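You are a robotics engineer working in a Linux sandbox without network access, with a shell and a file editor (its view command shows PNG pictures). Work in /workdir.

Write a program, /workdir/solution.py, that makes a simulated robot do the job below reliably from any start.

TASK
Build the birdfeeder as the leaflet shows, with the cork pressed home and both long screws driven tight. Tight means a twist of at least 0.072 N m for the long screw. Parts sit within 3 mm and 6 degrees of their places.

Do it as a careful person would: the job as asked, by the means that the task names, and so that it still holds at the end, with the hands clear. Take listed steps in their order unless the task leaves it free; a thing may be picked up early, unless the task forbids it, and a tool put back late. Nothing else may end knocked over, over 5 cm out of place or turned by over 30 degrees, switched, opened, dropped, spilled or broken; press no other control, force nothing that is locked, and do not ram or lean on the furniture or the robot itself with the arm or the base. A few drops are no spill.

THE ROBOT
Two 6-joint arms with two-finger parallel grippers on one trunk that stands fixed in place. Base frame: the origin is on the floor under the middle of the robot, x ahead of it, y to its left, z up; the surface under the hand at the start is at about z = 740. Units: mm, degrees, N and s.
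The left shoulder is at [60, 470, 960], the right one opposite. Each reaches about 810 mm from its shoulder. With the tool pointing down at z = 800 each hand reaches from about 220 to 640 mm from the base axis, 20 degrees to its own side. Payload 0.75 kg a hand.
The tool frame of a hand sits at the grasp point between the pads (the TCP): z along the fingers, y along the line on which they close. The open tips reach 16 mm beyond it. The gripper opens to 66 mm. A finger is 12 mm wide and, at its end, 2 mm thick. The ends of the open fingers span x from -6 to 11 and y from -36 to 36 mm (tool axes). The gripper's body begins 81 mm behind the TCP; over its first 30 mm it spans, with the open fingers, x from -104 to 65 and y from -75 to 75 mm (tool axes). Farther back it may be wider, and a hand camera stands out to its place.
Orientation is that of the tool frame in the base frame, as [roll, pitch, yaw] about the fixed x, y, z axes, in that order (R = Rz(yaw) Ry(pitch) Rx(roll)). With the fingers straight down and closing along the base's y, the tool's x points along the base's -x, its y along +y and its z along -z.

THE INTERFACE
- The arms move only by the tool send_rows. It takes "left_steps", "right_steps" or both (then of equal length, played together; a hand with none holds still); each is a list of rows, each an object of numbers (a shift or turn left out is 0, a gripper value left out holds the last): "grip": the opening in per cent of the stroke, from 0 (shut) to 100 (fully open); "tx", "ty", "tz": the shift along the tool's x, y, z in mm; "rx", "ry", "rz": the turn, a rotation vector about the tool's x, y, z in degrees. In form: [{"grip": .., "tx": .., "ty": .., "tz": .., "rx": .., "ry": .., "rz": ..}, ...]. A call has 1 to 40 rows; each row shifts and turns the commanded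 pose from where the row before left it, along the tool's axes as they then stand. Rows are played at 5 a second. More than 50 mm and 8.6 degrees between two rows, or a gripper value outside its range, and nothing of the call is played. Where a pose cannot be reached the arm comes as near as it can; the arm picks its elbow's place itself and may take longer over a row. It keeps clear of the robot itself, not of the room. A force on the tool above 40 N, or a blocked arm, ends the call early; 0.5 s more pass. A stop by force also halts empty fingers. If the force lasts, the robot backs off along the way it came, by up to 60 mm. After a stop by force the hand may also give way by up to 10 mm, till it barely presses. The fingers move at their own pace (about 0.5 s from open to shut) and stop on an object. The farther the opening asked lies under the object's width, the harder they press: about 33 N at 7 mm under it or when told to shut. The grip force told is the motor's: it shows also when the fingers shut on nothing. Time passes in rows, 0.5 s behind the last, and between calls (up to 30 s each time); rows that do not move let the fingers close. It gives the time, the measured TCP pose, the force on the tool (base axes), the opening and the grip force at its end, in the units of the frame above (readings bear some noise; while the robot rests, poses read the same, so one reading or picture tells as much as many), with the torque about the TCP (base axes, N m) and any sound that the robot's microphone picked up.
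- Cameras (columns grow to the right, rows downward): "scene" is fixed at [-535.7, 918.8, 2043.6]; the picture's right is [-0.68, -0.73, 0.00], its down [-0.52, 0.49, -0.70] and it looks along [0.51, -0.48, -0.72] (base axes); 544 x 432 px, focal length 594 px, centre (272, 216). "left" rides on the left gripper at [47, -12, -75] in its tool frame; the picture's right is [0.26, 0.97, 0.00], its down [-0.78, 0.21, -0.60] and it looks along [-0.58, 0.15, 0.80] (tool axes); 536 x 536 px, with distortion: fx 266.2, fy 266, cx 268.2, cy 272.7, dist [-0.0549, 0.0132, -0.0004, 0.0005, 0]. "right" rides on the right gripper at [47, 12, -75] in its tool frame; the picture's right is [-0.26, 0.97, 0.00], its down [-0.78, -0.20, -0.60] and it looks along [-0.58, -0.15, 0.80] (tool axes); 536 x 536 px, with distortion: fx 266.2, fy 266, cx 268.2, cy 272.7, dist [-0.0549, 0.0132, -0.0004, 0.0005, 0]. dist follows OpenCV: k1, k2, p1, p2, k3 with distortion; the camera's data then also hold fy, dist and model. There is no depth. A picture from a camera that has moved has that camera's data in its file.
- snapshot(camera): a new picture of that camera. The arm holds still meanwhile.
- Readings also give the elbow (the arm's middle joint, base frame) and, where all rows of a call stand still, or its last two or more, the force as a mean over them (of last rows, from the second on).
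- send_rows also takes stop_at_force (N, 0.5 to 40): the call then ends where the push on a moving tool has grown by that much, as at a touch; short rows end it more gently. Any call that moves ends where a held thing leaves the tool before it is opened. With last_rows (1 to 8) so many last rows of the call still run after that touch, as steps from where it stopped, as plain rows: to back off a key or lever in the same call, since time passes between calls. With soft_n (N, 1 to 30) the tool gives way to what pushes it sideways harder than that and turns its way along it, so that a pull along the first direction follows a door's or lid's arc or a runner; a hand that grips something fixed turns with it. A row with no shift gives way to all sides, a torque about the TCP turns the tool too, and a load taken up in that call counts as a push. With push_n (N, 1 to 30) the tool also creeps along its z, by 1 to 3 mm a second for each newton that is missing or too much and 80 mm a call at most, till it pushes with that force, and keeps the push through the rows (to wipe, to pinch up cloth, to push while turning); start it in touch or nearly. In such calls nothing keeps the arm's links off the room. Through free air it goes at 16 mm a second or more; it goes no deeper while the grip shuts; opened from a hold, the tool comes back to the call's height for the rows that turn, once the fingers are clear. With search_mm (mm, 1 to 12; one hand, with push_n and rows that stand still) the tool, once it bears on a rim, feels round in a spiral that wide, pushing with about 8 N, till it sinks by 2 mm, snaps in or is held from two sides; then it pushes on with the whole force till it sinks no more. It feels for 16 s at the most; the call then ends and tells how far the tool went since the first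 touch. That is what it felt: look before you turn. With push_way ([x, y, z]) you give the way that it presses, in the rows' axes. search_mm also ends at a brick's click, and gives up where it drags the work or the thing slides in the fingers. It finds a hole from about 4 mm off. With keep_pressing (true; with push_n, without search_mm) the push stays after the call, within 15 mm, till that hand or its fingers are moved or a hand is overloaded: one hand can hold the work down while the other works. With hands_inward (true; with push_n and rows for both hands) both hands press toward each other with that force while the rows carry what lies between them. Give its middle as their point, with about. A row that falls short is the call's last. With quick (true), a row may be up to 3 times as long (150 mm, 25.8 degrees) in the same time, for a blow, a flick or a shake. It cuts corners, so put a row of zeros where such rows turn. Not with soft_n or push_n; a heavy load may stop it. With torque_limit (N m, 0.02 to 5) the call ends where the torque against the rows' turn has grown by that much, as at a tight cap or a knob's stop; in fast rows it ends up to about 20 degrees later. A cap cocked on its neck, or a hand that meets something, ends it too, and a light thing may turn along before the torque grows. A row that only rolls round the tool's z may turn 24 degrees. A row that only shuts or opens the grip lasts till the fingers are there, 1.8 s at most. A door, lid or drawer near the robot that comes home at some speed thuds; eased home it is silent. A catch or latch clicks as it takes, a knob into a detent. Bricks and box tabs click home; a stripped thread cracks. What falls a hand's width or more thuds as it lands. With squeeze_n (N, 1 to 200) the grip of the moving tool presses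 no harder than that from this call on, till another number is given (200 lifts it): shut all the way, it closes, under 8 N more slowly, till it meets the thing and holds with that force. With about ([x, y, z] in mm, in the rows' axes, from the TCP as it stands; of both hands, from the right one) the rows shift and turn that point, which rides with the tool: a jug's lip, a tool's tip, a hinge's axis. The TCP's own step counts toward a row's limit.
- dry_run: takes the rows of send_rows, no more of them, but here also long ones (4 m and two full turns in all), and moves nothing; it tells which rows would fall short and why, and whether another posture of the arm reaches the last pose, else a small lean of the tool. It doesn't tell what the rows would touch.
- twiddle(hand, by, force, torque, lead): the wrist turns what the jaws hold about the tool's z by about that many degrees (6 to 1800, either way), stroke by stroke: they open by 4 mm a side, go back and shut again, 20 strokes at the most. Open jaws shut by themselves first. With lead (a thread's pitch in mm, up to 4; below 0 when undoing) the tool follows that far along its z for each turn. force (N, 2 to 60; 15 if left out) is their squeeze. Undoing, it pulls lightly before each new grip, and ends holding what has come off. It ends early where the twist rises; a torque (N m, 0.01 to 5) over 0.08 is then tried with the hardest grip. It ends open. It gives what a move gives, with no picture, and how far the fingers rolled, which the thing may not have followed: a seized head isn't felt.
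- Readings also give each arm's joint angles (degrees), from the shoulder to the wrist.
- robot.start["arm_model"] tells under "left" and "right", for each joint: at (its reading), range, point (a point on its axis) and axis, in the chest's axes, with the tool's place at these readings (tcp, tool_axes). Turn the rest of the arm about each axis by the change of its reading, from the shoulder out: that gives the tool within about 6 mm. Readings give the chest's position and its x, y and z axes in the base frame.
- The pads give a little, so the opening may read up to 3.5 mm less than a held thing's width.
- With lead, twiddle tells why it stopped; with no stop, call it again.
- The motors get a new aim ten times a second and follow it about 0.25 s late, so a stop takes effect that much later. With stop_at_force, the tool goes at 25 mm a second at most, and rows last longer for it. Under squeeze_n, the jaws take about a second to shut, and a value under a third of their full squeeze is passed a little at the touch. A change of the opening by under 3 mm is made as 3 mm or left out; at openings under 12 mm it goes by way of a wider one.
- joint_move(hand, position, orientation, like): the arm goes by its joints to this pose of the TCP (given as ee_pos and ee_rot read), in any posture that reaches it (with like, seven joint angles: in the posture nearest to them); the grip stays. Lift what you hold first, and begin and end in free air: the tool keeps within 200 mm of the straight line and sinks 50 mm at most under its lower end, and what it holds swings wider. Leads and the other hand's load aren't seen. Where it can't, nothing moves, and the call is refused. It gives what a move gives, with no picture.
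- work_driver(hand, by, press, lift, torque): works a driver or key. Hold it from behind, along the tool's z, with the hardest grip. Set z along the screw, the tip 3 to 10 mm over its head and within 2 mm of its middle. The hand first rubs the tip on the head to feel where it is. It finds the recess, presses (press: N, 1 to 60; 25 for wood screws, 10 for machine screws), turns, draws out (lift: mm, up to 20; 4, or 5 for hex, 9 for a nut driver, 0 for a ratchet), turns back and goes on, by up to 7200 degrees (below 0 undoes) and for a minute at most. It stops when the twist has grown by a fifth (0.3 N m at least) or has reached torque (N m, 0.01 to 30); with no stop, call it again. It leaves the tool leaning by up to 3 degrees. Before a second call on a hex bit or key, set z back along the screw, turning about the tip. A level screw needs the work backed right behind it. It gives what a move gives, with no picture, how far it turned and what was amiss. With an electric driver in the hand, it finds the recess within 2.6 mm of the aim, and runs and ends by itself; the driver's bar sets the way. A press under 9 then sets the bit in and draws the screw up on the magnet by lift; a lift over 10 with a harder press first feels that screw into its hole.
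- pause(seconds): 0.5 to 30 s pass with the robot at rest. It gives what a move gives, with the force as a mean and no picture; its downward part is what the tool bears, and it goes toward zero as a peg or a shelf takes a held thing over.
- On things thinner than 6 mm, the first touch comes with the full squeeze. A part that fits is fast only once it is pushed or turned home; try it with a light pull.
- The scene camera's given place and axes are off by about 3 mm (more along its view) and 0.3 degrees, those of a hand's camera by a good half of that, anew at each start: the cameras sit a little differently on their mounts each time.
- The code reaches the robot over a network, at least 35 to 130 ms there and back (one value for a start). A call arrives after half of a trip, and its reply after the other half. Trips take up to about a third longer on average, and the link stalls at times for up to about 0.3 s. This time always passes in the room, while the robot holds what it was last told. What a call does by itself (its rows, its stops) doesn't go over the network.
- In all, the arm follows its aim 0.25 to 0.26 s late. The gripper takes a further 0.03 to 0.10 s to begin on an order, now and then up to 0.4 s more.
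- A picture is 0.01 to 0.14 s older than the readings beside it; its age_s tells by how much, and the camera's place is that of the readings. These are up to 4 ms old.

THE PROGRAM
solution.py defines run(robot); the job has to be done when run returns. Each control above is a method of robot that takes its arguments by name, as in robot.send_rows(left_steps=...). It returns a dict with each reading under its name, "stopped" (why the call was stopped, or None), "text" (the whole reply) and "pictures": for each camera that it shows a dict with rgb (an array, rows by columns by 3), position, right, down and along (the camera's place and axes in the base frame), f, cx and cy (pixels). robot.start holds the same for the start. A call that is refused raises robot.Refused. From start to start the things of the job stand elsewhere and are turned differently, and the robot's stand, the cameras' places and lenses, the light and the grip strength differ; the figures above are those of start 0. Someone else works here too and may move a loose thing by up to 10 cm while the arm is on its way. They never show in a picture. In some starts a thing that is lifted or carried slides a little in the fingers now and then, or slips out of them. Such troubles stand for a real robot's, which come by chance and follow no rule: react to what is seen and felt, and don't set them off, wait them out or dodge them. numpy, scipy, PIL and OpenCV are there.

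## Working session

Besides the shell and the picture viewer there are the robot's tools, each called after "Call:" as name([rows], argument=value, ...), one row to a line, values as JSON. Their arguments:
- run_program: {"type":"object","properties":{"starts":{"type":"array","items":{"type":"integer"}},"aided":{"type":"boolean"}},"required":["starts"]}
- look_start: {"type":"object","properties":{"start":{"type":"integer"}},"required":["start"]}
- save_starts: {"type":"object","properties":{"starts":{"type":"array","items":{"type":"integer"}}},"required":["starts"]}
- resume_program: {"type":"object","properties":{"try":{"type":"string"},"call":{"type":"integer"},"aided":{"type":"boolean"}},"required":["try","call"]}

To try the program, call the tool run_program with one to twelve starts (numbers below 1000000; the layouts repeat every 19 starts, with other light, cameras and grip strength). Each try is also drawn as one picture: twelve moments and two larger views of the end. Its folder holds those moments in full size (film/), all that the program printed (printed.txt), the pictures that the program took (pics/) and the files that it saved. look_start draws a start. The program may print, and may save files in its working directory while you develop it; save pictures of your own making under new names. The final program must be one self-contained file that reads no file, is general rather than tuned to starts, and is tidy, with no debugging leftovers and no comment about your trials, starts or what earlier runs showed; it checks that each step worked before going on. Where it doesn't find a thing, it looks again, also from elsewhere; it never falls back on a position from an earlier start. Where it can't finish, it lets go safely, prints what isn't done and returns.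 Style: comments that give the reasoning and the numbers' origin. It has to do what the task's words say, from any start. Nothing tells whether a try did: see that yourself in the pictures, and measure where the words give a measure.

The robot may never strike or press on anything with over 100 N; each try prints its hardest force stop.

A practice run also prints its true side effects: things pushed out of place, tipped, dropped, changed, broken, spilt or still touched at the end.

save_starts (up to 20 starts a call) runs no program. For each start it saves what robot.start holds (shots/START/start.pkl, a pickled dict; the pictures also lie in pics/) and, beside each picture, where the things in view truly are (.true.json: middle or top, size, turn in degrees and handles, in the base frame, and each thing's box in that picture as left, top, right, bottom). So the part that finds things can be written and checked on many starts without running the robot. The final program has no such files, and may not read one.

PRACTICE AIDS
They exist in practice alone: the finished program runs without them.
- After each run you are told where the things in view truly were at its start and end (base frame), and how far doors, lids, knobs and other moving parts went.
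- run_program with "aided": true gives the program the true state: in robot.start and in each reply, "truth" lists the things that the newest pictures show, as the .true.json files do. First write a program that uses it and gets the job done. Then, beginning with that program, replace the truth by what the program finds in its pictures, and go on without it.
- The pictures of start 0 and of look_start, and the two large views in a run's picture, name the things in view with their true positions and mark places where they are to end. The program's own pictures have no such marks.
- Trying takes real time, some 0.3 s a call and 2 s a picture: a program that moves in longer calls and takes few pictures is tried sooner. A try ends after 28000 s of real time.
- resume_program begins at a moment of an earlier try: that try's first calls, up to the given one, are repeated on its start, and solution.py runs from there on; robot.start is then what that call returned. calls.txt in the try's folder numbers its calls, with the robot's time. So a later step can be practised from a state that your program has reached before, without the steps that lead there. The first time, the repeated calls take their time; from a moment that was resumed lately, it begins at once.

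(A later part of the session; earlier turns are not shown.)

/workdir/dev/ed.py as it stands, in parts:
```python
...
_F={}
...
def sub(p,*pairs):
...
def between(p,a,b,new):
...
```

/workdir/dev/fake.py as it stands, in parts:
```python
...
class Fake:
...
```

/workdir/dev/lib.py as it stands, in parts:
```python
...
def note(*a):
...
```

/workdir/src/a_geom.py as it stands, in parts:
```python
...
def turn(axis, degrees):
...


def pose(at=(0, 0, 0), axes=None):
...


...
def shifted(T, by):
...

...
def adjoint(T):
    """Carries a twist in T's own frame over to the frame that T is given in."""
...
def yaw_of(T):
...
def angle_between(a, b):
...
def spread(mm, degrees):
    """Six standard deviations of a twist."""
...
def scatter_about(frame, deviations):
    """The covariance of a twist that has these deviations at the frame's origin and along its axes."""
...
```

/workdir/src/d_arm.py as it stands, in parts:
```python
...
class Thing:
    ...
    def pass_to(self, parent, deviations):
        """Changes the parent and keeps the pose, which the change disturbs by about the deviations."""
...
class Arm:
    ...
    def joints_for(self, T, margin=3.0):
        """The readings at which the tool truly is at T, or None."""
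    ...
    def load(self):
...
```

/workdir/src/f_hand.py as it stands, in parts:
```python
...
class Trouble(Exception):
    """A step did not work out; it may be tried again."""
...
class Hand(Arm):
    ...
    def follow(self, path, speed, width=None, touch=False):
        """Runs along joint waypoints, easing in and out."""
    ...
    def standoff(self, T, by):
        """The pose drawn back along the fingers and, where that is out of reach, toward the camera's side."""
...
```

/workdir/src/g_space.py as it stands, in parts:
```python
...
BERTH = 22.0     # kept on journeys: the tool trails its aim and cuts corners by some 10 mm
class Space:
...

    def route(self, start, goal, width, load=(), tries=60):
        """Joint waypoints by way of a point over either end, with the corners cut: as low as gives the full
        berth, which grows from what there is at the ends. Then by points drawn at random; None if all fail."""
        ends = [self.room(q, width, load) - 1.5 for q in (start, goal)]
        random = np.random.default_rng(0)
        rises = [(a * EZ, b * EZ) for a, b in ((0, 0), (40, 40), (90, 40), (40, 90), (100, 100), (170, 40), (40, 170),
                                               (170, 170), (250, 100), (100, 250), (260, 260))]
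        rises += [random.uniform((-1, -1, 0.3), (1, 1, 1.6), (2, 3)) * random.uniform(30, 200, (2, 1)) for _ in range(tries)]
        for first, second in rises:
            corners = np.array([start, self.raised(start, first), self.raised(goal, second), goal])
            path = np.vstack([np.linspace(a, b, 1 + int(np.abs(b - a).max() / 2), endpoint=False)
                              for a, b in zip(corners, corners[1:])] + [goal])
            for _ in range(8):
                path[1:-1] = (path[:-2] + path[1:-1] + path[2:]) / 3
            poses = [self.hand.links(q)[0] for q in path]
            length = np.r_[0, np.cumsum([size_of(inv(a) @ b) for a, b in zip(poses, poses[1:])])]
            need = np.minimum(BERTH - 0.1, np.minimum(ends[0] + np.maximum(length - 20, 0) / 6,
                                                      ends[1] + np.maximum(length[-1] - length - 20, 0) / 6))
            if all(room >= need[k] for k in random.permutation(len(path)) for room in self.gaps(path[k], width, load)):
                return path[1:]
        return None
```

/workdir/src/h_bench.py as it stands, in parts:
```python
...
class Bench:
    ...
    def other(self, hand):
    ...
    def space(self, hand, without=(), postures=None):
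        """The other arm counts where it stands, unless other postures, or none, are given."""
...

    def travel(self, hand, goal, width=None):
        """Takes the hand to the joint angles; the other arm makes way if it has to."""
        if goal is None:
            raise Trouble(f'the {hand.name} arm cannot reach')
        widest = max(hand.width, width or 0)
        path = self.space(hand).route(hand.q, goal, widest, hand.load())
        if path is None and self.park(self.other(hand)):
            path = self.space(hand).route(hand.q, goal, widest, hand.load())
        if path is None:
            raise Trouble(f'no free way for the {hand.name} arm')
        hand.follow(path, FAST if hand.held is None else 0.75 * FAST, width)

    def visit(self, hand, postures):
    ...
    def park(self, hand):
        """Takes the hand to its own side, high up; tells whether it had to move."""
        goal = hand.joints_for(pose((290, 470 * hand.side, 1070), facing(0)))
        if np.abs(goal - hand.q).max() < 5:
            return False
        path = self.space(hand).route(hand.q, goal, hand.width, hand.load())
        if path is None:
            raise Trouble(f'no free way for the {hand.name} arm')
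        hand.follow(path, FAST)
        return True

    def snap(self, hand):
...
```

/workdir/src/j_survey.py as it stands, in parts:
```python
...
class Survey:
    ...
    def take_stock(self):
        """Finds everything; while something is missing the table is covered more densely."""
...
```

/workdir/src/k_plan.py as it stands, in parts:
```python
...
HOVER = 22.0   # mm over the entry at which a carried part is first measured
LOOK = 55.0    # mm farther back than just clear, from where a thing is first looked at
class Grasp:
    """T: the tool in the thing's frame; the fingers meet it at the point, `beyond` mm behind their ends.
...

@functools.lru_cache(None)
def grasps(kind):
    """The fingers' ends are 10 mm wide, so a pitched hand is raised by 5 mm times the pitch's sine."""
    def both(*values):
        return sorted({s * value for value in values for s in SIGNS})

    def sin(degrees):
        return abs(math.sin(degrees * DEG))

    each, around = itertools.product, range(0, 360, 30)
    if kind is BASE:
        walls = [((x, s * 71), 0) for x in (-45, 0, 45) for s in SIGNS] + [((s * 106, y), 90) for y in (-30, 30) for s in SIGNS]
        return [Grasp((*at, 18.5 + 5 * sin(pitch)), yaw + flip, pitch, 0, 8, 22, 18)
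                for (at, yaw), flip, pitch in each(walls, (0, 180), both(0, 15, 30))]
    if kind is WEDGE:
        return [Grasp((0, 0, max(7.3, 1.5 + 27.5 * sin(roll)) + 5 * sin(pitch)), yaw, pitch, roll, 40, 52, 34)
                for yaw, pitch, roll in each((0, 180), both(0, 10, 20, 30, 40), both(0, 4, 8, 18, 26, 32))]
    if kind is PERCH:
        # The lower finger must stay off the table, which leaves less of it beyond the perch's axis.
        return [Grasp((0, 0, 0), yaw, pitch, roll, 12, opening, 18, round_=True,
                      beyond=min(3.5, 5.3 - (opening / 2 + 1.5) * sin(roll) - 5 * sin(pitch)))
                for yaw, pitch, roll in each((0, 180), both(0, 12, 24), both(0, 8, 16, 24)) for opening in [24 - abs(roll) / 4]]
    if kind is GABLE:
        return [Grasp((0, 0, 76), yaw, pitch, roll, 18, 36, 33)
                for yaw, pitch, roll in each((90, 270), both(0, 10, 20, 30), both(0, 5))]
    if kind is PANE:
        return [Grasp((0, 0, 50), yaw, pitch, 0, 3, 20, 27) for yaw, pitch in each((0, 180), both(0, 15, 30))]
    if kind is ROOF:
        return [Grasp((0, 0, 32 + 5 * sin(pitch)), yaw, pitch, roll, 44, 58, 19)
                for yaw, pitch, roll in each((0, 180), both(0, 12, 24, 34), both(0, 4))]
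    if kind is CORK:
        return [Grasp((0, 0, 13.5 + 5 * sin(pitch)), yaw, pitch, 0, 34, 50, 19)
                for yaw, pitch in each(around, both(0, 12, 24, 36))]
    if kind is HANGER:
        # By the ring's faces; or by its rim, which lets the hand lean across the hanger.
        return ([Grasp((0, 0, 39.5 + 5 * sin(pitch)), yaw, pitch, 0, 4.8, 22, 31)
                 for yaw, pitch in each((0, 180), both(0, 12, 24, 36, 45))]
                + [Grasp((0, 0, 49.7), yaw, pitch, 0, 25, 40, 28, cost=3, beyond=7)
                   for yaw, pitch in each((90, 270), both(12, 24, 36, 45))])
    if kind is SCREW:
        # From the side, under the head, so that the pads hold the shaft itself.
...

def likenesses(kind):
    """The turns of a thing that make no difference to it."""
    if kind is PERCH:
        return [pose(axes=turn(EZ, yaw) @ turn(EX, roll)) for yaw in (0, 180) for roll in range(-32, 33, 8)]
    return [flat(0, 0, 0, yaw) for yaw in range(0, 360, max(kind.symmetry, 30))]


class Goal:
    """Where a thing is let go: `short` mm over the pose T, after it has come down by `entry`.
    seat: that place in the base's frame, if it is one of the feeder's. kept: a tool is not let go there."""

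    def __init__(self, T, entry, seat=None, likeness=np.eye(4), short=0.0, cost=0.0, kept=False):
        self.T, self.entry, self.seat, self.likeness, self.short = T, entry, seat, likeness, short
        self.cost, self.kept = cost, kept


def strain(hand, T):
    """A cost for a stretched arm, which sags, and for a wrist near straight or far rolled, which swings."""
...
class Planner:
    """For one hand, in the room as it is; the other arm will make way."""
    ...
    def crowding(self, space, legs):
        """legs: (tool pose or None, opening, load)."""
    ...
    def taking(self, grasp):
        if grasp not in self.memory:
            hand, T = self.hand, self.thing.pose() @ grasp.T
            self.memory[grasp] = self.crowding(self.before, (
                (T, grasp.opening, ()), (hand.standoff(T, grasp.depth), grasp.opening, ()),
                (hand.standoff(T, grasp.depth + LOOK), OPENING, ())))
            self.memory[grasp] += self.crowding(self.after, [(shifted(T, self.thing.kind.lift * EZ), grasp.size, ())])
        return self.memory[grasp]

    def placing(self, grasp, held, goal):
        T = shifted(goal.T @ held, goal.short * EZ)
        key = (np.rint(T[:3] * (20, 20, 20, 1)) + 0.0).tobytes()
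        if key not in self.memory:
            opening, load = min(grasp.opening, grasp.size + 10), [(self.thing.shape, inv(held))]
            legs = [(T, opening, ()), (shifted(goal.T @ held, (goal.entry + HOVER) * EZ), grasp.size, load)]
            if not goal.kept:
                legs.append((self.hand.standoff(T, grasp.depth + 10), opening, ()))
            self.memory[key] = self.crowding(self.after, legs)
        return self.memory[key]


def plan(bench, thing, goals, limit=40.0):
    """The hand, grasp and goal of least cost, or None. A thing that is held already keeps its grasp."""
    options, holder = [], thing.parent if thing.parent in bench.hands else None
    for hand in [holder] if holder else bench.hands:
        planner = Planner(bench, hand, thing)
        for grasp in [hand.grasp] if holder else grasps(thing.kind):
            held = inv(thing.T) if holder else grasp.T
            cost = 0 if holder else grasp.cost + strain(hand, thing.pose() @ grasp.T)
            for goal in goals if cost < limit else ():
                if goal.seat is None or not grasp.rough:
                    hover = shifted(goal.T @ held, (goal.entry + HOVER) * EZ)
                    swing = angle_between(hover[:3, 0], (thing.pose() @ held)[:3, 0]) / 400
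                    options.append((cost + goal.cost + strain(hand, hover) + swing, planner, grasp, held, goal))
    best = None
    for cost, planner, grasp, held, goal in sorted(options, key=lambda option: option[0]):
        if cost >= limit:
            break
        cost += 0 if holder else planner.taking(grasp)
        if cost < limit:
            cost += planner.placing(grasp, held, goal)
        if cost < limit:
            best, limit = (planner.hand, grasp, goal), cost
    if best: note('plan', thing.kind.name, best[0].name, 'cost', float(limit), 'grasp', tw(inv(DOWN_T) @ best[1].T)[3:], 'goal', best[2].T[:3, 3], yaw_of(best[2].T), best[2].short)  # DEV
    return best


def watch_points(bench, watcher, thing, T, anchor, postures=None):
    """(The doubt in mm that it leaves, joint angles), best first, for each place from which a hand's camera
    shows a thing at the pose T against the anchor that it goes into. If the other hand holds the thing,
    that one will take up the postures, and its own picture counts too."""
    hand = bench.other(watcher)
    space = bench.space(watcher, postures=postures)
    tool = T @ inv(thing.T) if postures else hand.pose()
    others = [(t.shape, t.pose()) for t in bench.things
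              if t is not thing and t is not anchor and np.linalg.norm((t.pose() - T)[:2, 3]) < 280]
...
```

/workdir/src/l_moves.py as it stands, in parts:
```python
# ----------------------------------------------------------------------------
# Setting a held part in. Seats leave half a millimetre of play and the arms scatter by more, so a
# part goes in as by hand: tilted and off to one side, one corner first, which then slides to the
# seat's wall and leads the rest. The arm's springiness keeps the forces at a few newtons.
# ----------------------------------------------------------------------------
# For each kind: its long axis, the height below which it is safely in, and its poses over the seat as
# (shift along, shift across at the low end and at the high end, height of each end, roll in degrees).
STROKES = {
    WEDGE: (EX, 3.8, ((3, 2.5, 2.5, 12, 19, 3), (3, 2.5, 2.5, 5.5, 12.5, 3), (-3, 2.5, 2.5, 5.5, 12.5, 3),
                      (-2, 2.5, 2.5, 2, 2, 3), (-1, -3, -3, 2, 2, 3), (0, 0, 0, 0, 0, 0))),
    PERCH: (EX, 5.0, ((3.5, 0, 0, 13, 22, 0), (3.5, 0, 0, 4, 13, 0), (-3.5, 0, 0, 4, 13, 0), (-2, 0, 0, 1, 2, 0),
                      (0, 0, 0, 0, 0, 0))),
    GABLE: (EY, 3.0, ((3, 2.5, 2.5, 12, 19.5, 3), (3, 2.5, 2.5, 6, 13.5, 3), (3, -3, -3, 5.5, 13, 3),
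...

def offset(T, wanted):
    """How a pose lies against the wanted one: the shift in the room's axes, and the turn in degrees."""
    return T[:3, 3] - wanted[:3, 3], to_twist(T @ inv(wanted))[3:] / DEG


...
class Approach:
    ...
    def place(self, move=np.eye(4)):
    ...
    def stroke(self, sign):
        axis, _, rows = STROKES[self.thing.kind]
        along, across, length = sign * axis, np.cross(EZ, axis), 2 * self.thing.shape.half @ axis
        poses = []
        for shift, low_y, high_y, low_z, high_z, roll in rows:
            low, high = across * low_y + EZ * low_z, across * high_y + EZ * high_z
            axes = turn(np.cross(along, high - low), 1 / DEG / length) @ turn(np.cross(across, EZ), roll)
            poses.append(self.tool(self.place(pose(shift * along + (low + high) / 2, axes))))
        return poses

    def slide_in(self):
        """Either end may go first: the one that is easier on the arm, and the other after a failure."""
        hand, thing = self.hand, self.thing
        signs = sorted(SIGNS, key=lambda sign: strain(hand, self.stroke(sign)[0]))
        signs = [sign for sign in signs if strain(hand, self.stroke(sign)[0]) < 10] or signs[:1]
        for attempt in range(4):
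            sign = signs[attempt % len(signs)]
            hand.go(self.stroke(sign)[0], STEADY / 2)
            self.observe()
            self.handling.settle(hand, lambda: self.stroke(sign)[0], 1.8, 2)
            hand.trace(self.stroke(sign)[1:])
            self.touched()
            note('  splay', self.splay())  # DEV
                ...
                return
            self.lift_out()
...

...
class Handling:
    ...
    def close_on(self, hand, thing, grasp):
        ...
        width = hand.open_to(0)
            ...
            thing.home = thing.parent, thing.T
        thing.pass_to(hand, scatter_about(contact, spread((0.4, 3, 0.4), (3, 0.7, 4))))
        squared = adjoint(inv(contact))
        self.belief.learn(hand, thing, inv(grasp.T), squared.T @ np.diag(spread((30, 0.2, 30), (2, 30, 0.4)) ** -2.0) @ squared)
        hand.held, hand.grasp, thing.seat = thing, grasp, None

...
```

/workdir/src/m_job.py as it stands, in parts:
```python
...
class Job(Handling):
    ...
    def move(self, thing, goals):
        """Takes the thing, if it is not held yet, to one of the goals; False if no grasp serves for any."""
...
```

View /workdir/tmp/a.png

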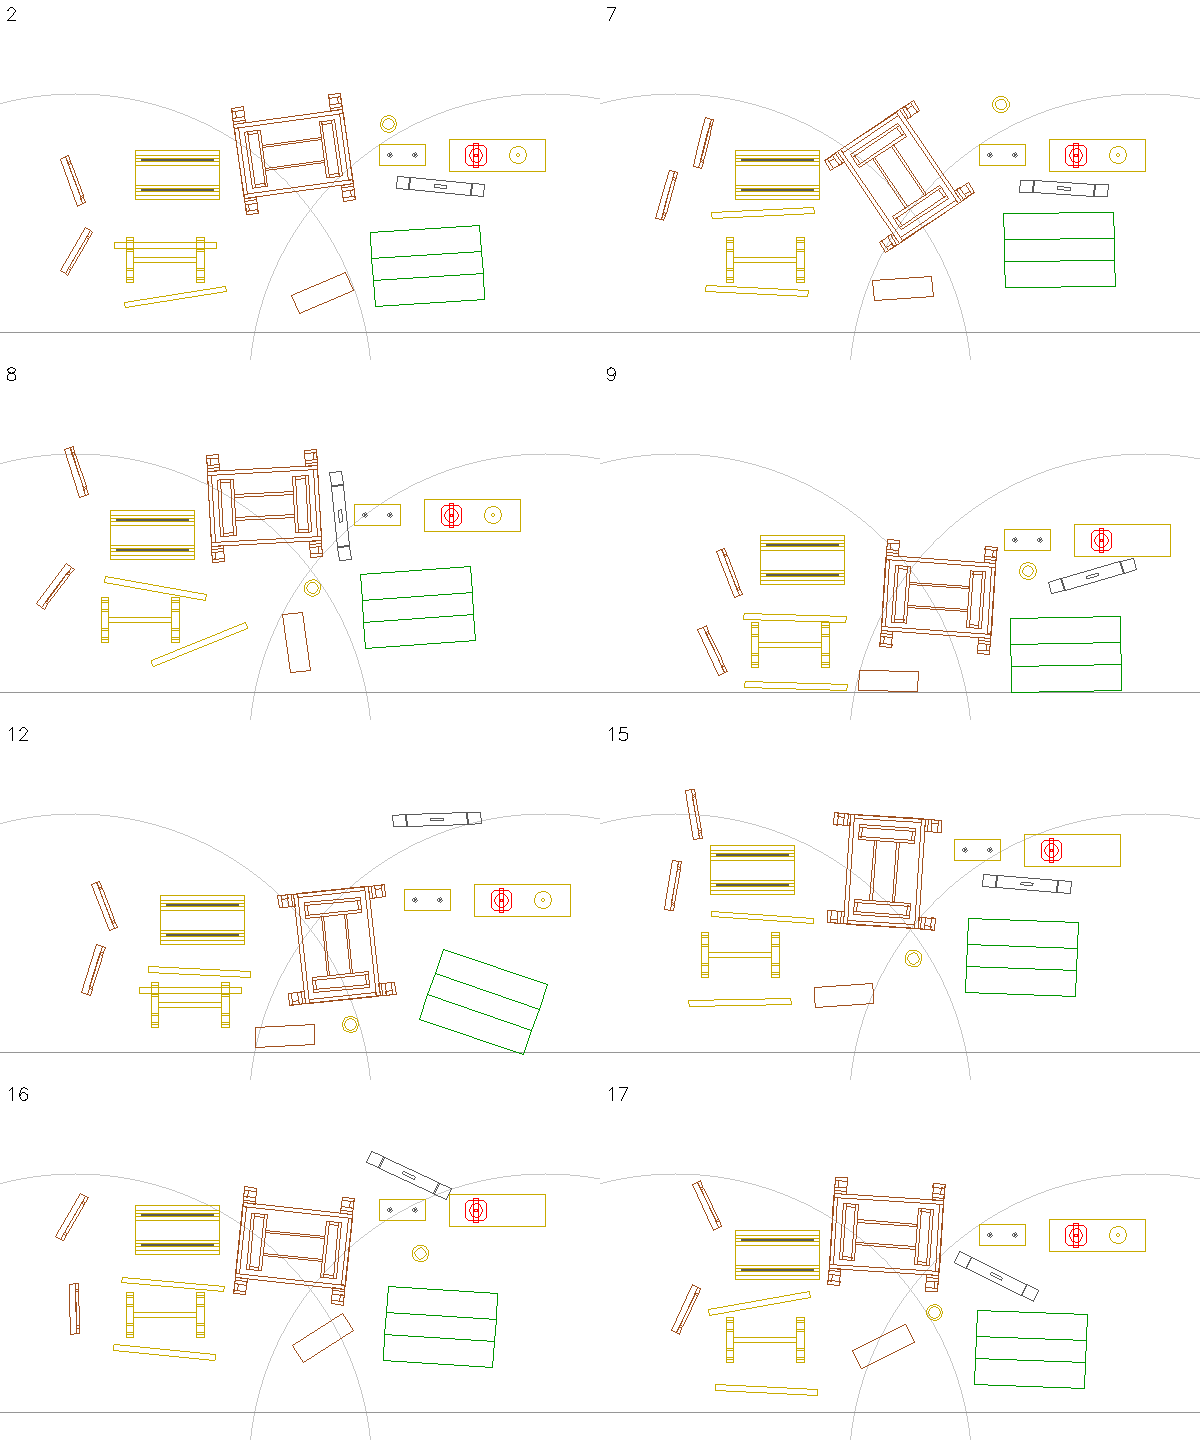

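```bash
cd /workdir && cat > dev/g1.py <<'EOF'
"explore feasible hand poses at hard things"
src=open('/workdir/dev/plantest.py').read().split('print_=print')[0]; exec(src)
def mk(lay):
    r=Fake(globals(),lay); r.layout=lay; r.pics=0; j=Job(r); j.take_stock(); return j
def explore(j,thing,make,n=6000,drop=()):
    rnd=np.random.default_rng(0); out=[]
    for hand in j.bench.hands:
        sp=j.bench.space(hand,list(drop),postures=[]); sp2=j.bench.space(hand,[thing]+list(drop),postures=[])
        for _ in range(n):
            g,par=make(rnd); T=thing.pose()@g.T; q=hand.joints_for(T)
            if q is None: continue
            room=min(sp.room(q,g.opening,(),12)+5,sp2.room(q,g.opening,(),12))
            if room>0: out.append((room,strain(hand,T),hand.name,np.round(par)))
    out.sort(key=lambda o:-(min(o[0],10)-o[1]-abs(o[3][2])/4))
    for o in out[:7]: print('  room %.1f strain %.1f'%o[:2],*o[2:])
    print('  n',len(out))
if __name__=='__main__':
  def cork(r):
    p=r.uniform((0,-60,-12),(360,60,12)); return Grasp((0,0,13.5+5*abs(math.sin(p[1]*DEG))),*p,34,44,19),p
  def hang(r):
    p=r.uniform((0,-60,-25,-50),(1,60,25,50)); p[0]=180*(p[0]>.5); return Grasp((p[3],0,30),*p[:3],24,36,19),p
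  def ring(r):
    p=r.uniform((0,-60,-15,-20),(1,60,15,20)); p[0]=180*(p[0]>.5)+p[3]; return Grasp((0,0,45),*p[:3],4.8,22,19),p
  def rim(r):
    p=r.uniform((0,-60,-30,-15),(1,60,30,15)); p[0]=90+180*(p[0]>.5)+p[3]; return Grasp((0,0,49.7),*p[:3],25,36,19,beyond=7),p
  def wedge(r):
    p=r.uniform((0,-50,-45,-45),(1,50,45,45)); p[0]=180*(p[0]>.5); return Grasp((p[3],0,max(7.3, 1.5 + 25.5 * abs(math.sin(p[2]*DEG))) + 5 * abs(math.sin(p[1]*DEG))),*p[:3],40,46,19),p
  for lay,kind,makes in ((2,CORK,[cork]),(7,CORK,[cork]),(16,HANGER,[hang,ring,rim]),(12,HANGER,[ring]),(9,WEDGE,[wedge])):
    j=mk(lay)
    for m in makes:
        print(lay,kind.name,m.__name__); explore(j,j.bench.of(kind)[0],m,drop=[j.base])
EOF
time python dev/g1.py; cat tmp/pt.out
```

```text
2 cork cork
  room 4.6 strain 1.9 right [117.  12.  -3.]
  room 4.8 strain 2.1 right [106.   6.   4.]
  room 3.3 strain 0.8 right [146.  12.   5.]
  room 3.6 strain 0.8 right [145.  11.   7.]
  room 4.8 strain 0.7 right [137.  10.  12.]
  room 3.5 strain 1.6 right [101.   5.   7.]
  room 2.3 strain 2.0 right [152.   8.   4.]
  n 11
7 cork cork
  room 10.1 strain 1.4 right [34. 16.  1.]
  room 9.8 strain 0.9 right [34. 17.  3.]
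  room 10.5 strain 1.8 right [45. 14.  1.]
  room 10.1 strain 1.6 right [32. 15.  2.]
  room 10.2 strain 2.1 right [36. 13.  2.]
  room 10.1 strain 1.4 right [32. 15.  5.]
  room 8.6 strain 0.7 right [21. 18.  3.]
  n 102
16 hanger hang
  n 0
16 hanger ring
  n 0
16 hanger rim
  room 2.9 strain 1.7 right [99. 13. 12.  9.]
  room 4.0 strain 1.8 right [81.  5. 17. -9.]
  room 1.8 strain 0.8 right [96. 16. 14.  6.]
  room 3.1 strain 2.1 right [95. 10. 14.  5.]
  room 1.2 strain 1.0 right [102.  17.  11.  12.]
  room 0.9 strain 0.6 right [99. 20. 12.  9.]
  room 1.9 strain 0.5 right [91. 15. 17.  1.]
  n 15
12 hanger ring
  room 9.8 strain 1.0 right [-17.  19.  -1. -17.]
  room 10.0 strain 1.2 right [-14.  19.  -1. -14.]
  room 9.7 strain 0.7 right [165. -20.   2. -15.]
  room 9.9 strain 1.3 right [-19.  19.   1. -19.]
  room 9.8 strain 0.9 right [-14.  19.  -2. -14.]
  room 9.6 strain 0.5 right [161. -18.   3. -19.]
  room 9.8 strain 0.7 right [165. -17.   4. -15.]
  n 607
9 wedge wedge
  room 2.1 strain 0.0 left [  0.   4. -39. -41.]
  room 2.5 strain 0.0 left [180. -24.  41. -34.]
  room 2.4 strain 0.0 left [  0. -10. -41. -36.]
  room 2.2 strain 0.0 left [  0.   3. -40. -40.]
  room 2.2 strain 0.0 left [180.  -5.  40. -30.]
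  room 2.2 strain 0.0 left [180.  -1.  40. -35.]
  room 2.1 strain 0.0 left [  0.  -1. -40. -34.]
  n 690
2  {'the cork: it is out of reach', 'Stopped: gave up on the cork. Not done: fitting the cork, pressing the cork, fitting the hanger, fitting the screw, driving the screws.'} calls 248 pics 96 sim 531 cpu 21 wedr4 wedr3 perl3 perl8 gabl0 gabl1 panl0 panl0 roor1 ["1.13 [338. 30.] ['wedge']"]
8  {'the base: no free way for the right arm', 'Stopped: gave up on the base. Not done: placing the base, fitting the wedge, fitting the perch, fitting the gable, fitting the pane, fitting the roof, fitting the cork, pressing the cork, fitting the hanger, fitting the screw, driving the screws.'} calls 65 pics 21 sim 142 cpu 17 wedl4 perl7 hanr7 hanr2 hanr2 hanr2 hanr2 hanr2 hanr2 hanr2 hanr2 hanr2 hanr2 hanr2 hanr3 ["13.05 [338. 30.] ['wedge', 'perch', 'hanger', 'cork']"]
12  {'The birdfeeder is built.'} calls 460 pics 170 sim 958 cpu 20 wedl28 corr2 wedl2 perl7 perl5 gabl0 gabl3 panl0 panl1 roor1 corr3 hanr5 scrr1 scrr1 drir1 drir0 ["10.70 [338. -10.] ['wedge', 'cork']"]
16  {'the hanger: it is out of reach', 'Stopped: gave up on the hanger. Not done: fitting the hanger, fitting the screw, driving the screws.'} calls 287 pics 109 sim 594 cpu 14 wedl5 perl5 perl8 gabl0 gabl1 panl0 panl0 roor1 corr3 ["1.10 [338. 30.] ['wedge']"]
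7  {'The birdfeeder is built.'} calls 438 pics 160 sim 970 cpu 12 wedr4 perl6 perl8 gabl0 gabl1 panl0 panl0 roor1 corr15 hanr4 scrr1 scrr1 drir1 drir0 ["2.43 [338. 30.] ['wedge']"]
9  {'the base: the wedge is in the way and out of reach', 'Stopped: gave up on the base. Not done: placing the base, fitting the wedge, fitting the perch, fitting the gable, fitting the pane, fitting the roof, fitting the cork, pressing the cork, fitting the hanger, fitting the screw, driving the screws.'} calls 4 pics 0 sim 11 cpu 43  ["3.32 [338.  0.] ['wedge']"]
15  {'driving a screw: the driver cannot reach', 'Stopped: gave up on driving a screw. Not done: driving the screws.'} calls 420 pics 150 sim 942 cpu 19 wedl4 corl3 perl4 perl8 gabl1 gabl1 panl0 panl0 roor2 corl2 hanr4 scrr1 scrr1 ["10.30 [328. 60.] ['wedge', 'cork']"]
17  {'the base: the left arm cannot reach', 'Stopped: gave up on the base. Not done: placing the base, fitting the wedge, fitting the perch, fitting the gable, fitting the pane, fitting the roof, fitting the cork, pressing the cork, fitting the hanger, fitting the screw, driving the screws.'} calls 63 pics 33 sim 81 cpu 7 wedl6 wedl4 wedl4 wedl4 wedl4 wedl4 wedl4 wedl4 wedl4 wedl4 wedl4 wedl4 wedl4 wedl4 wedl3 ["5.32 [338. 40.] ['wedge', 'cork']"]
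real	0m37.976s
user	0m37.911s
sys	0m0.036s
```

```bash
cd /workdir && cat > tmp/e.py <<'EOF'
exec(open('dev/ed.py').read())
between('k_plan.py','@functools.lru_cache(None)\ndef grasps(kind):','def likenesses(kind):','''@functools.lru_cache(None)
def grasps(kind, odd=False):
    """The usual grasps lie on a grid of hand angles. For tight places there are 2000 odd ones, drawn from
    between its lines, with the fingers less wide open. The fingers' ends are 10 mm wide, so a pitched hand
    is raised by 5 mm times the pitch's sine."""
    random = np.random.default_rng(0)

    def both(*values):
        return sorted({s * value for value in values for s in SIGNS})

    def each(*choices):
        """Lists stand for ranges, tuples for alternatives."""
        if not odd:
            return itertools.product(*choices)
        return zip(*(random.uniform(c[0], c[-1], 2000) if isinstance(c, list) else random.choice(c, 2000) for c in choices))

    def sin(degrees):
        return abs(math.sin(degrees * DEG))

    around, spare = both(*range(0, 181, 30)), [0, 6][:1 + odd]
    if kind is BASE:
        return ([Grasp((x, s * 71, 18.5 + 5 * sin(pitch)), yaw, pitch, 0, 8, 22, 18)
                 for x, s, yaw, pitch in each(both(0, 45), SIGNS, (0, 180), both(0, 15, 30))]
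                + [Grasp((s * 106, y, 18.5 + 5 * sin(pitch)), yaw, pitch, 0, 8, 22, 18)
                   for y, s, yaw, pitch in each(both(30), SIGNS, (90, 270), both(0, 15, 30))])
    if kind is WEDGE:
        # Rolled by over 12 degrees, the upper finger meets the slope, which lies nearer the middle.
        return [Grasp((0, -0.23 * (roll - np.clip(roll, -12, 12)) * math.cos(yaw * DEG),
                       max(7.3, 2 + (27.5 - less / 2) * sin(roll)) + 5 * sin(pitch)), yaw, pitch, roll, 40, 52 - less, 34)
                for yaw, pitch, roll, less in each((0, 180), both(0, 10, 20, 30, 40), both(0, 4, 8, 18, 32), spare)]
    if kind is PERCH:
        # The lower finger must stay off the table, which leaves less of it beyond the perch's axis.
        return [Grasp((0, 0, 0), yaw, pitch, roll, 12, opening, 18, round_=True,
                      beyond=min(3.5, 5.3 - (opening / 2 + 1.5) * sin(roll) - 5 * sin(pitch)))
                for yaw, pitch, roll in each((0, 180), both(0, 12, 24), both(0, 8, 16, 24)) for opening in [24 - abs(roll) / 4]]
    if kind is GABLE:
        return [Grasp((0, 0, 76), yaw, pitch, roll, 18, 36 - less, 33)
                for yaw, pitch, roll, less in each((90, 270), both(0, 10, 20, 30), both(0, 5), spare)]
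    if kind is PANE:
        return [Grasp((0, 0, 50), yaw, pitch, 0, 3, 20, 27) for yaw, pitch in each((0, 180), both(0, 15, 30))]
    if kind is ROOF:
        return [Grasp((0, 0, 32 + 5 * sin(pitch)), yaw, pitch, roll, 44, 58 - less, 19)
                for yaw, pitch, roll, less in each((0, 180), both(0, 12, 24, 34), both(0, 4), spare)]
    if kind is CORK:
        return [Grasp((0, 0, 13.5 + 5 * sin(pitch)), yaw, pitch, roll, 34, 49 - less, 19)
                for yaw, pitch, roll, less in each(around, both(0, 12, 24, 36), both(10 * odd), spare)]
    if kind is HANGER:
        # By the ring's faces; or by its rim, which lets the hand lean across the hanger as well.
        return ([Grasp((0, 0, 39.5 + 5 * sin(pitch)), yaw, pitch, 0, 4.8, 22, 31)
                 for yaw, pitch in each((0, 180), both(0, 12, 24, 36, 45))]
                + [Grasp((0, 0, 49.7), yaw, pitch, roll, 25, 40 - less, 28, cost=3, round_=True,
                         beyond=min(7, 9.5 - (21.5 - less / 2) * sin(roll)))
                   for yaw, pitch, roll, less in each((90, 270), both(12, 24, 36, 45), both(20 * odd), spare)])
    if kind is SCREW:
        # From the side, under the head, so that the pads hold the shaft itself.
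        return [Grasp((0, 0, 108), yaw, pitch * s, 0, 4, 24, 22, cost=-2, beyond=7)
                for yaw, pitch, s in each(around, [40, 55], SIGNS)]
    # The driver, by its pads; from right behind, unless only a leaning hand can draw it out.
    return [Grasp((0, 0, 138 + abs(pitch) / 3), yaw, pitch, 0, 42, 64, 90, cost=abs(pitch) / 4)
            for pitch, yaw in each([0] if not odd else both(16), (-90, 90))]


''')
between('k_plan.py','def plan(bench, thing, goals, limit=40.0):','def watch_points(','''def plan(bench, thing, goals, limit=60.0):
    """The hand, grasp and goal of least cost, or None. A thing that is held already keeps its grasp. The
    odd grasps come in where the usual ones cost over 10."""
    holder = thing.parent if thing.parent in bench.hands else None
    planners, best = [Planner(bench, hand, thing) for hand in ([holder] if holder else bench.hands)], None
    for odd in (False, True):
        options = []
        for planner in planners:
            hand = planner.hand
            for cost, grasp in [(0, hand.grasp)] if holder else planner.candidates(odd, limit):
                held = inv(thing.T) if holder else grasp.T
                for goal in goals:
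                    if goal.seat is None or not grasp.rough:
                        hover = shifted(goal.T @ held, (goal.entry + HOVER) * EZ)
                        swing = angle_between(hover[:3, 0], (thing.pose() @ held)[:3, 0]) / 400
                        options.append((cost + goal.cost + strain(hand, hover) + swing, planner, grasp, held, goal))
        for cost, planner, grasp, held, goal in sorted(options, key=lambda option: option[0]):
            if cost >= limit:
                break
            cost += 0 if holder else planner.taking(grasp)
            if cost < limit:
                cost += planner.placing(grasp, held, goal)
            if cost < limit:
                best, limit = (planner.hand, grasp, goal), cost
        if holder or limit <= 10:
            break
    if best: note('plan', thing.kind.name, best[0].name, 'cost', float(limit), 'grasp', tw(inv(DOWN_T) @ best[1].T)[3:], 'odd' * (best[1] not in grasps(thing.kind)), 'goal', best[2].T[:3, 3], yaw_of(best[2].T), best[2].short)  # DEV
    return best


''')
sub('k_plan.py',
("""            self.memory[grasp] = self.crowding(self.before, (
                (T, grasp.opening, ()), (hand.standoff(T, grasp.depth), grasp.opening, ()),
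                (hand.standoff(T, grasp.depth + LOOK), OPENING, ())))
            self.memory[grasp] += self.crowding(self.after, [(shifted(T, self.thing.kind.lift * EZ), grasp.size, ())])
        return self.memory[grasp]
""","""            cost = self.crowding(self.before, [(T, grasp.opening, ())] + [
                (hand.standoff(T, grasp.depth + more), width, ())
                for more, width in ((0, grasp.opening), (LOOK / 2, OPENING), (LOOK, OPENING))])
            if cost < math.inf:
                lifted = shifted(T, self.thing.kind.lift * EZ)
                cost += self.crowding(self.after, [(lifted, grasp.size, ())]) + max(strain(hand, lifted) - strain(hand, T), 0)
            self.memory[grasp] = cost
        return self.memory[grasp]

    def candidates(self, odd, limit):
        \"\"\"(Cost, grasp) for the grasps within reach; of the odd ones only the 25 that take the thing best.\"\"\"
        costs = [(grasp.cost + strain(self.hand, self.thing.pose() @ grasp.T), grasp) for grasp in grasps(self.thing.kind, odd)]
        costs = sorted((option for option in costs if option[0] < limit), key=lambda option: option[0])
        if not odd:
            return costs
        kept = []
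        for cost, grasp in costs:
            if cost < limit and cost + self.taking(grasp) < limit:
                kept = sorted(kept + [(cost, grasp)], key=lambda option: option[0] + self.taking(option[1]))[:25]
                limit = kept[-1][0] + self.taking(kept[-1][1]) if len(kept) == 25 else limit
        return kept
"""),
("""            self.memory[key] = self.crowding(self.after, legs)
""","""            self.memory[key] = self.crowding(self.after, legs)
            if goal.seat is not None and self.thing.kind in STROKES:
                start, tool = goal.T @ inv(goal.likeness), goal.likeness @ held
                self.memory[key] += min(max(strain(self.hand, start @ move @ tool) for move in stroke(self.thing.kind, sign))
                                        for sign in SIGNS) / 2
"""))
s=open('src/l_moves.py').read()
a=s.index('# For each kind: its long axis'); b=s.index('def offset(T, wanted)')
strokes=s[a:b]
sub('l_moves.py',
(strokes,''),
("""# Setting a held part in. Seats leave half a millimetre of play and the arms scatter by more, so a
# part goes in as by hand: tilted and off to one side, one corner first, which then slides to the
# seat's wall and leads the rest. The arm's springiness keeps the forces at a few newtons.
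""","""# Setting a held part in.
"""),
("""        axis, _, rows = STROKES[self.thing.kind]
        along, across, length = sign * axis, np.cross(EZ, axis), 2 * self.thing.shape.half @ axis
        poses = []
        for shift, low_y, high_y, low_z, high_z, roll in rows:
            low, high = across * low_y + EZ * low_z, across * high_y + EZ * high_z
            axes = turn(np.cross(along, high - low), 1 / DEG / length) @ turn(np.cross(across, EZ), roll)
            poses.append(self.tool(self.place(pose(shift * along + (low + high) / 2, axes))))
        return poses
""","""        return [self.tool(self.place(move)) for move in stroke(self.thing.kind, sign)]
"""),
("""        signs = sorted(SIGNS, key=lambda sign: strain(hand, self.stroke(sign)[0]))
        signs = [sign for sign in signs if strain(hand, self.stroke(sign)[0]) < 10] or signs[:1]
""","""        strains = {sign: max(strain(hand, T) for T in self.stroke(sign)) for sign in SIGNS}
        signs = sorted(SIGNS, key=strains.get)
        signs = [sign for sign in signs if strains[sign] < 10] or signs[:1]
"""),
("""spread((30, 0.2, 30), (2, 30, 0.4)) ** -2.0) @ squared)""","""firm ** -2.0) @ squared)"""),
("""        thing.pass_to(hand, scatter_about(contact, spread((0.4, 3, 0.4), (3, 0.7, 4))))
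        squared = adjoint(inv(contact))
""","""        thing.pass_to(hand, scatter_about(contact, spread((0.4, 3, 0.4), (3, 0.7, 4)) * (1 + 2 * grasp.rough)))
        squared, firm = adjoint(inv(contact)), spread((30, 0.2, 30), (2, 30, 0.4)) * (1 + 5 * grasp.rough)
"""))
sub('k_plan.py',
("""class Goal:
""","""# Seats leave half a millimetre of play and the arms scatter by more, so a part goes in as by hand: tilted
# and off to one side, one corner first, which then slides to the seat's wall and leads the rest. The
# arm's springiness keeps the forces at a few newtons.
"""+strokes+'''@functools.lru_cache(None)
def stroke(kind, sign):
    """The part's poses in its seat's frame; the sign tells which end goes first."""
    axis, _, rows = STROKES[kind]
    along, across, length = sign * axis, np.cross(EZ, axis), 2 * kind.shape.half @ axis
    poses = []
    for shift, low_y, high_y, low_z, high_z, roll in rows:
        low, high = across * low_y + EZ * low_z, across * high_y + EZ * high_z
        axes = turn(np.cross(along, high - low), 1 / DEG / length) @ turn(np.cross(across, EZ), roll)
        poses.append(pose(shift * along + (low + high) / 2, axes))
    return poses


class Goal:
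"""'''[:-3]))
sub('g_space.py',
("def route(self, start, goal, width, load=(), tries=60):","def route(self, start, goal, width, load=(), tries=60, berth=BERTH):"),
("need = np.minimum(BERTH - 0.1,","need = np.minimum(berth - 0.1,"))
sub('h_bench.py',
("""        \"\"\"Takes the hand to the joint angles; the other arm makes way if it has to.\"\"\"
""","""        \"\"\"Takes the hand to the joint angles; the other arm makes way if it has to. Out of a narrow place
        it goes slowly, and then needs less of a berth.\"\"\"
"""),
("""        widest = max(hand.width, width or 0)
        path = self.space(hand).route(hand.q, goal, widest, hand.load())
        if path is None and self.park(self.other(hand)):
            path = self.space(hand).route(hand.q, goal, widest, hand.load())
        if path is None:
            raise Trouble(f'no free way for the {hand.name} arm')
        hand.follow(path, FAST if hand.held is None else 0.75 * FAST, width)
""","""        widest, speed = max(hand.width, width or 0), FAST if hand.held is None else 0.75 * FAST
        for berth in (BERTH, BERTH, 12, 7, 3):
            path = self.space(hand).route(hand.q, goal, widest, hand.load(), berth=berth)
            if path is not None:
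                note('berth', berth) if berth < BERTH else 0  # DEV
                return hand.follow(path, speed * (berth / BERTH) ** 0.7, width)
            if may_park:
                self.park(self.other(hand))
        raise Trouble(f'no free way for the {hand.name} arm')
"""),
("def travel(self, hand, goal, width=None):","def travel(self, hand, goal, width=None, may_park=True):"),
("""        path = self.space(hand).route(hand.q, goal, hand.width, hand.load())
        if path is None:
            raise Trouble(f'no free way for the {hand.name} arm')
        hand.follow(path, FAST)
        return True
""","""        self.travel(hand, goal, may_park=False)
"""),
("""        \"\"\"Takes the hand to its own side, high up; tells whether it had to move.\"\"\"
""","""        \"\"\"Takes the hand to its own side, high up.\"\"\"
"""),
("""        if np.abs(goal - hand.q).max() < 5:
            return False
        self.travel""","""        if np.abs(goal - hand.q).max() > 5:
            self.travel"""))
EOF
python tmp/e.py && sed -n '/^class Goal/,+3p' src/k_plan.py
```

```text
class Goal:
    """Where a thing is let go: `short` mm over the pose T, after it has come down by `entry`.
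    seat: that place in the base's frame, if it is one of the feeder's. kept: a tool is not let go there."""
```

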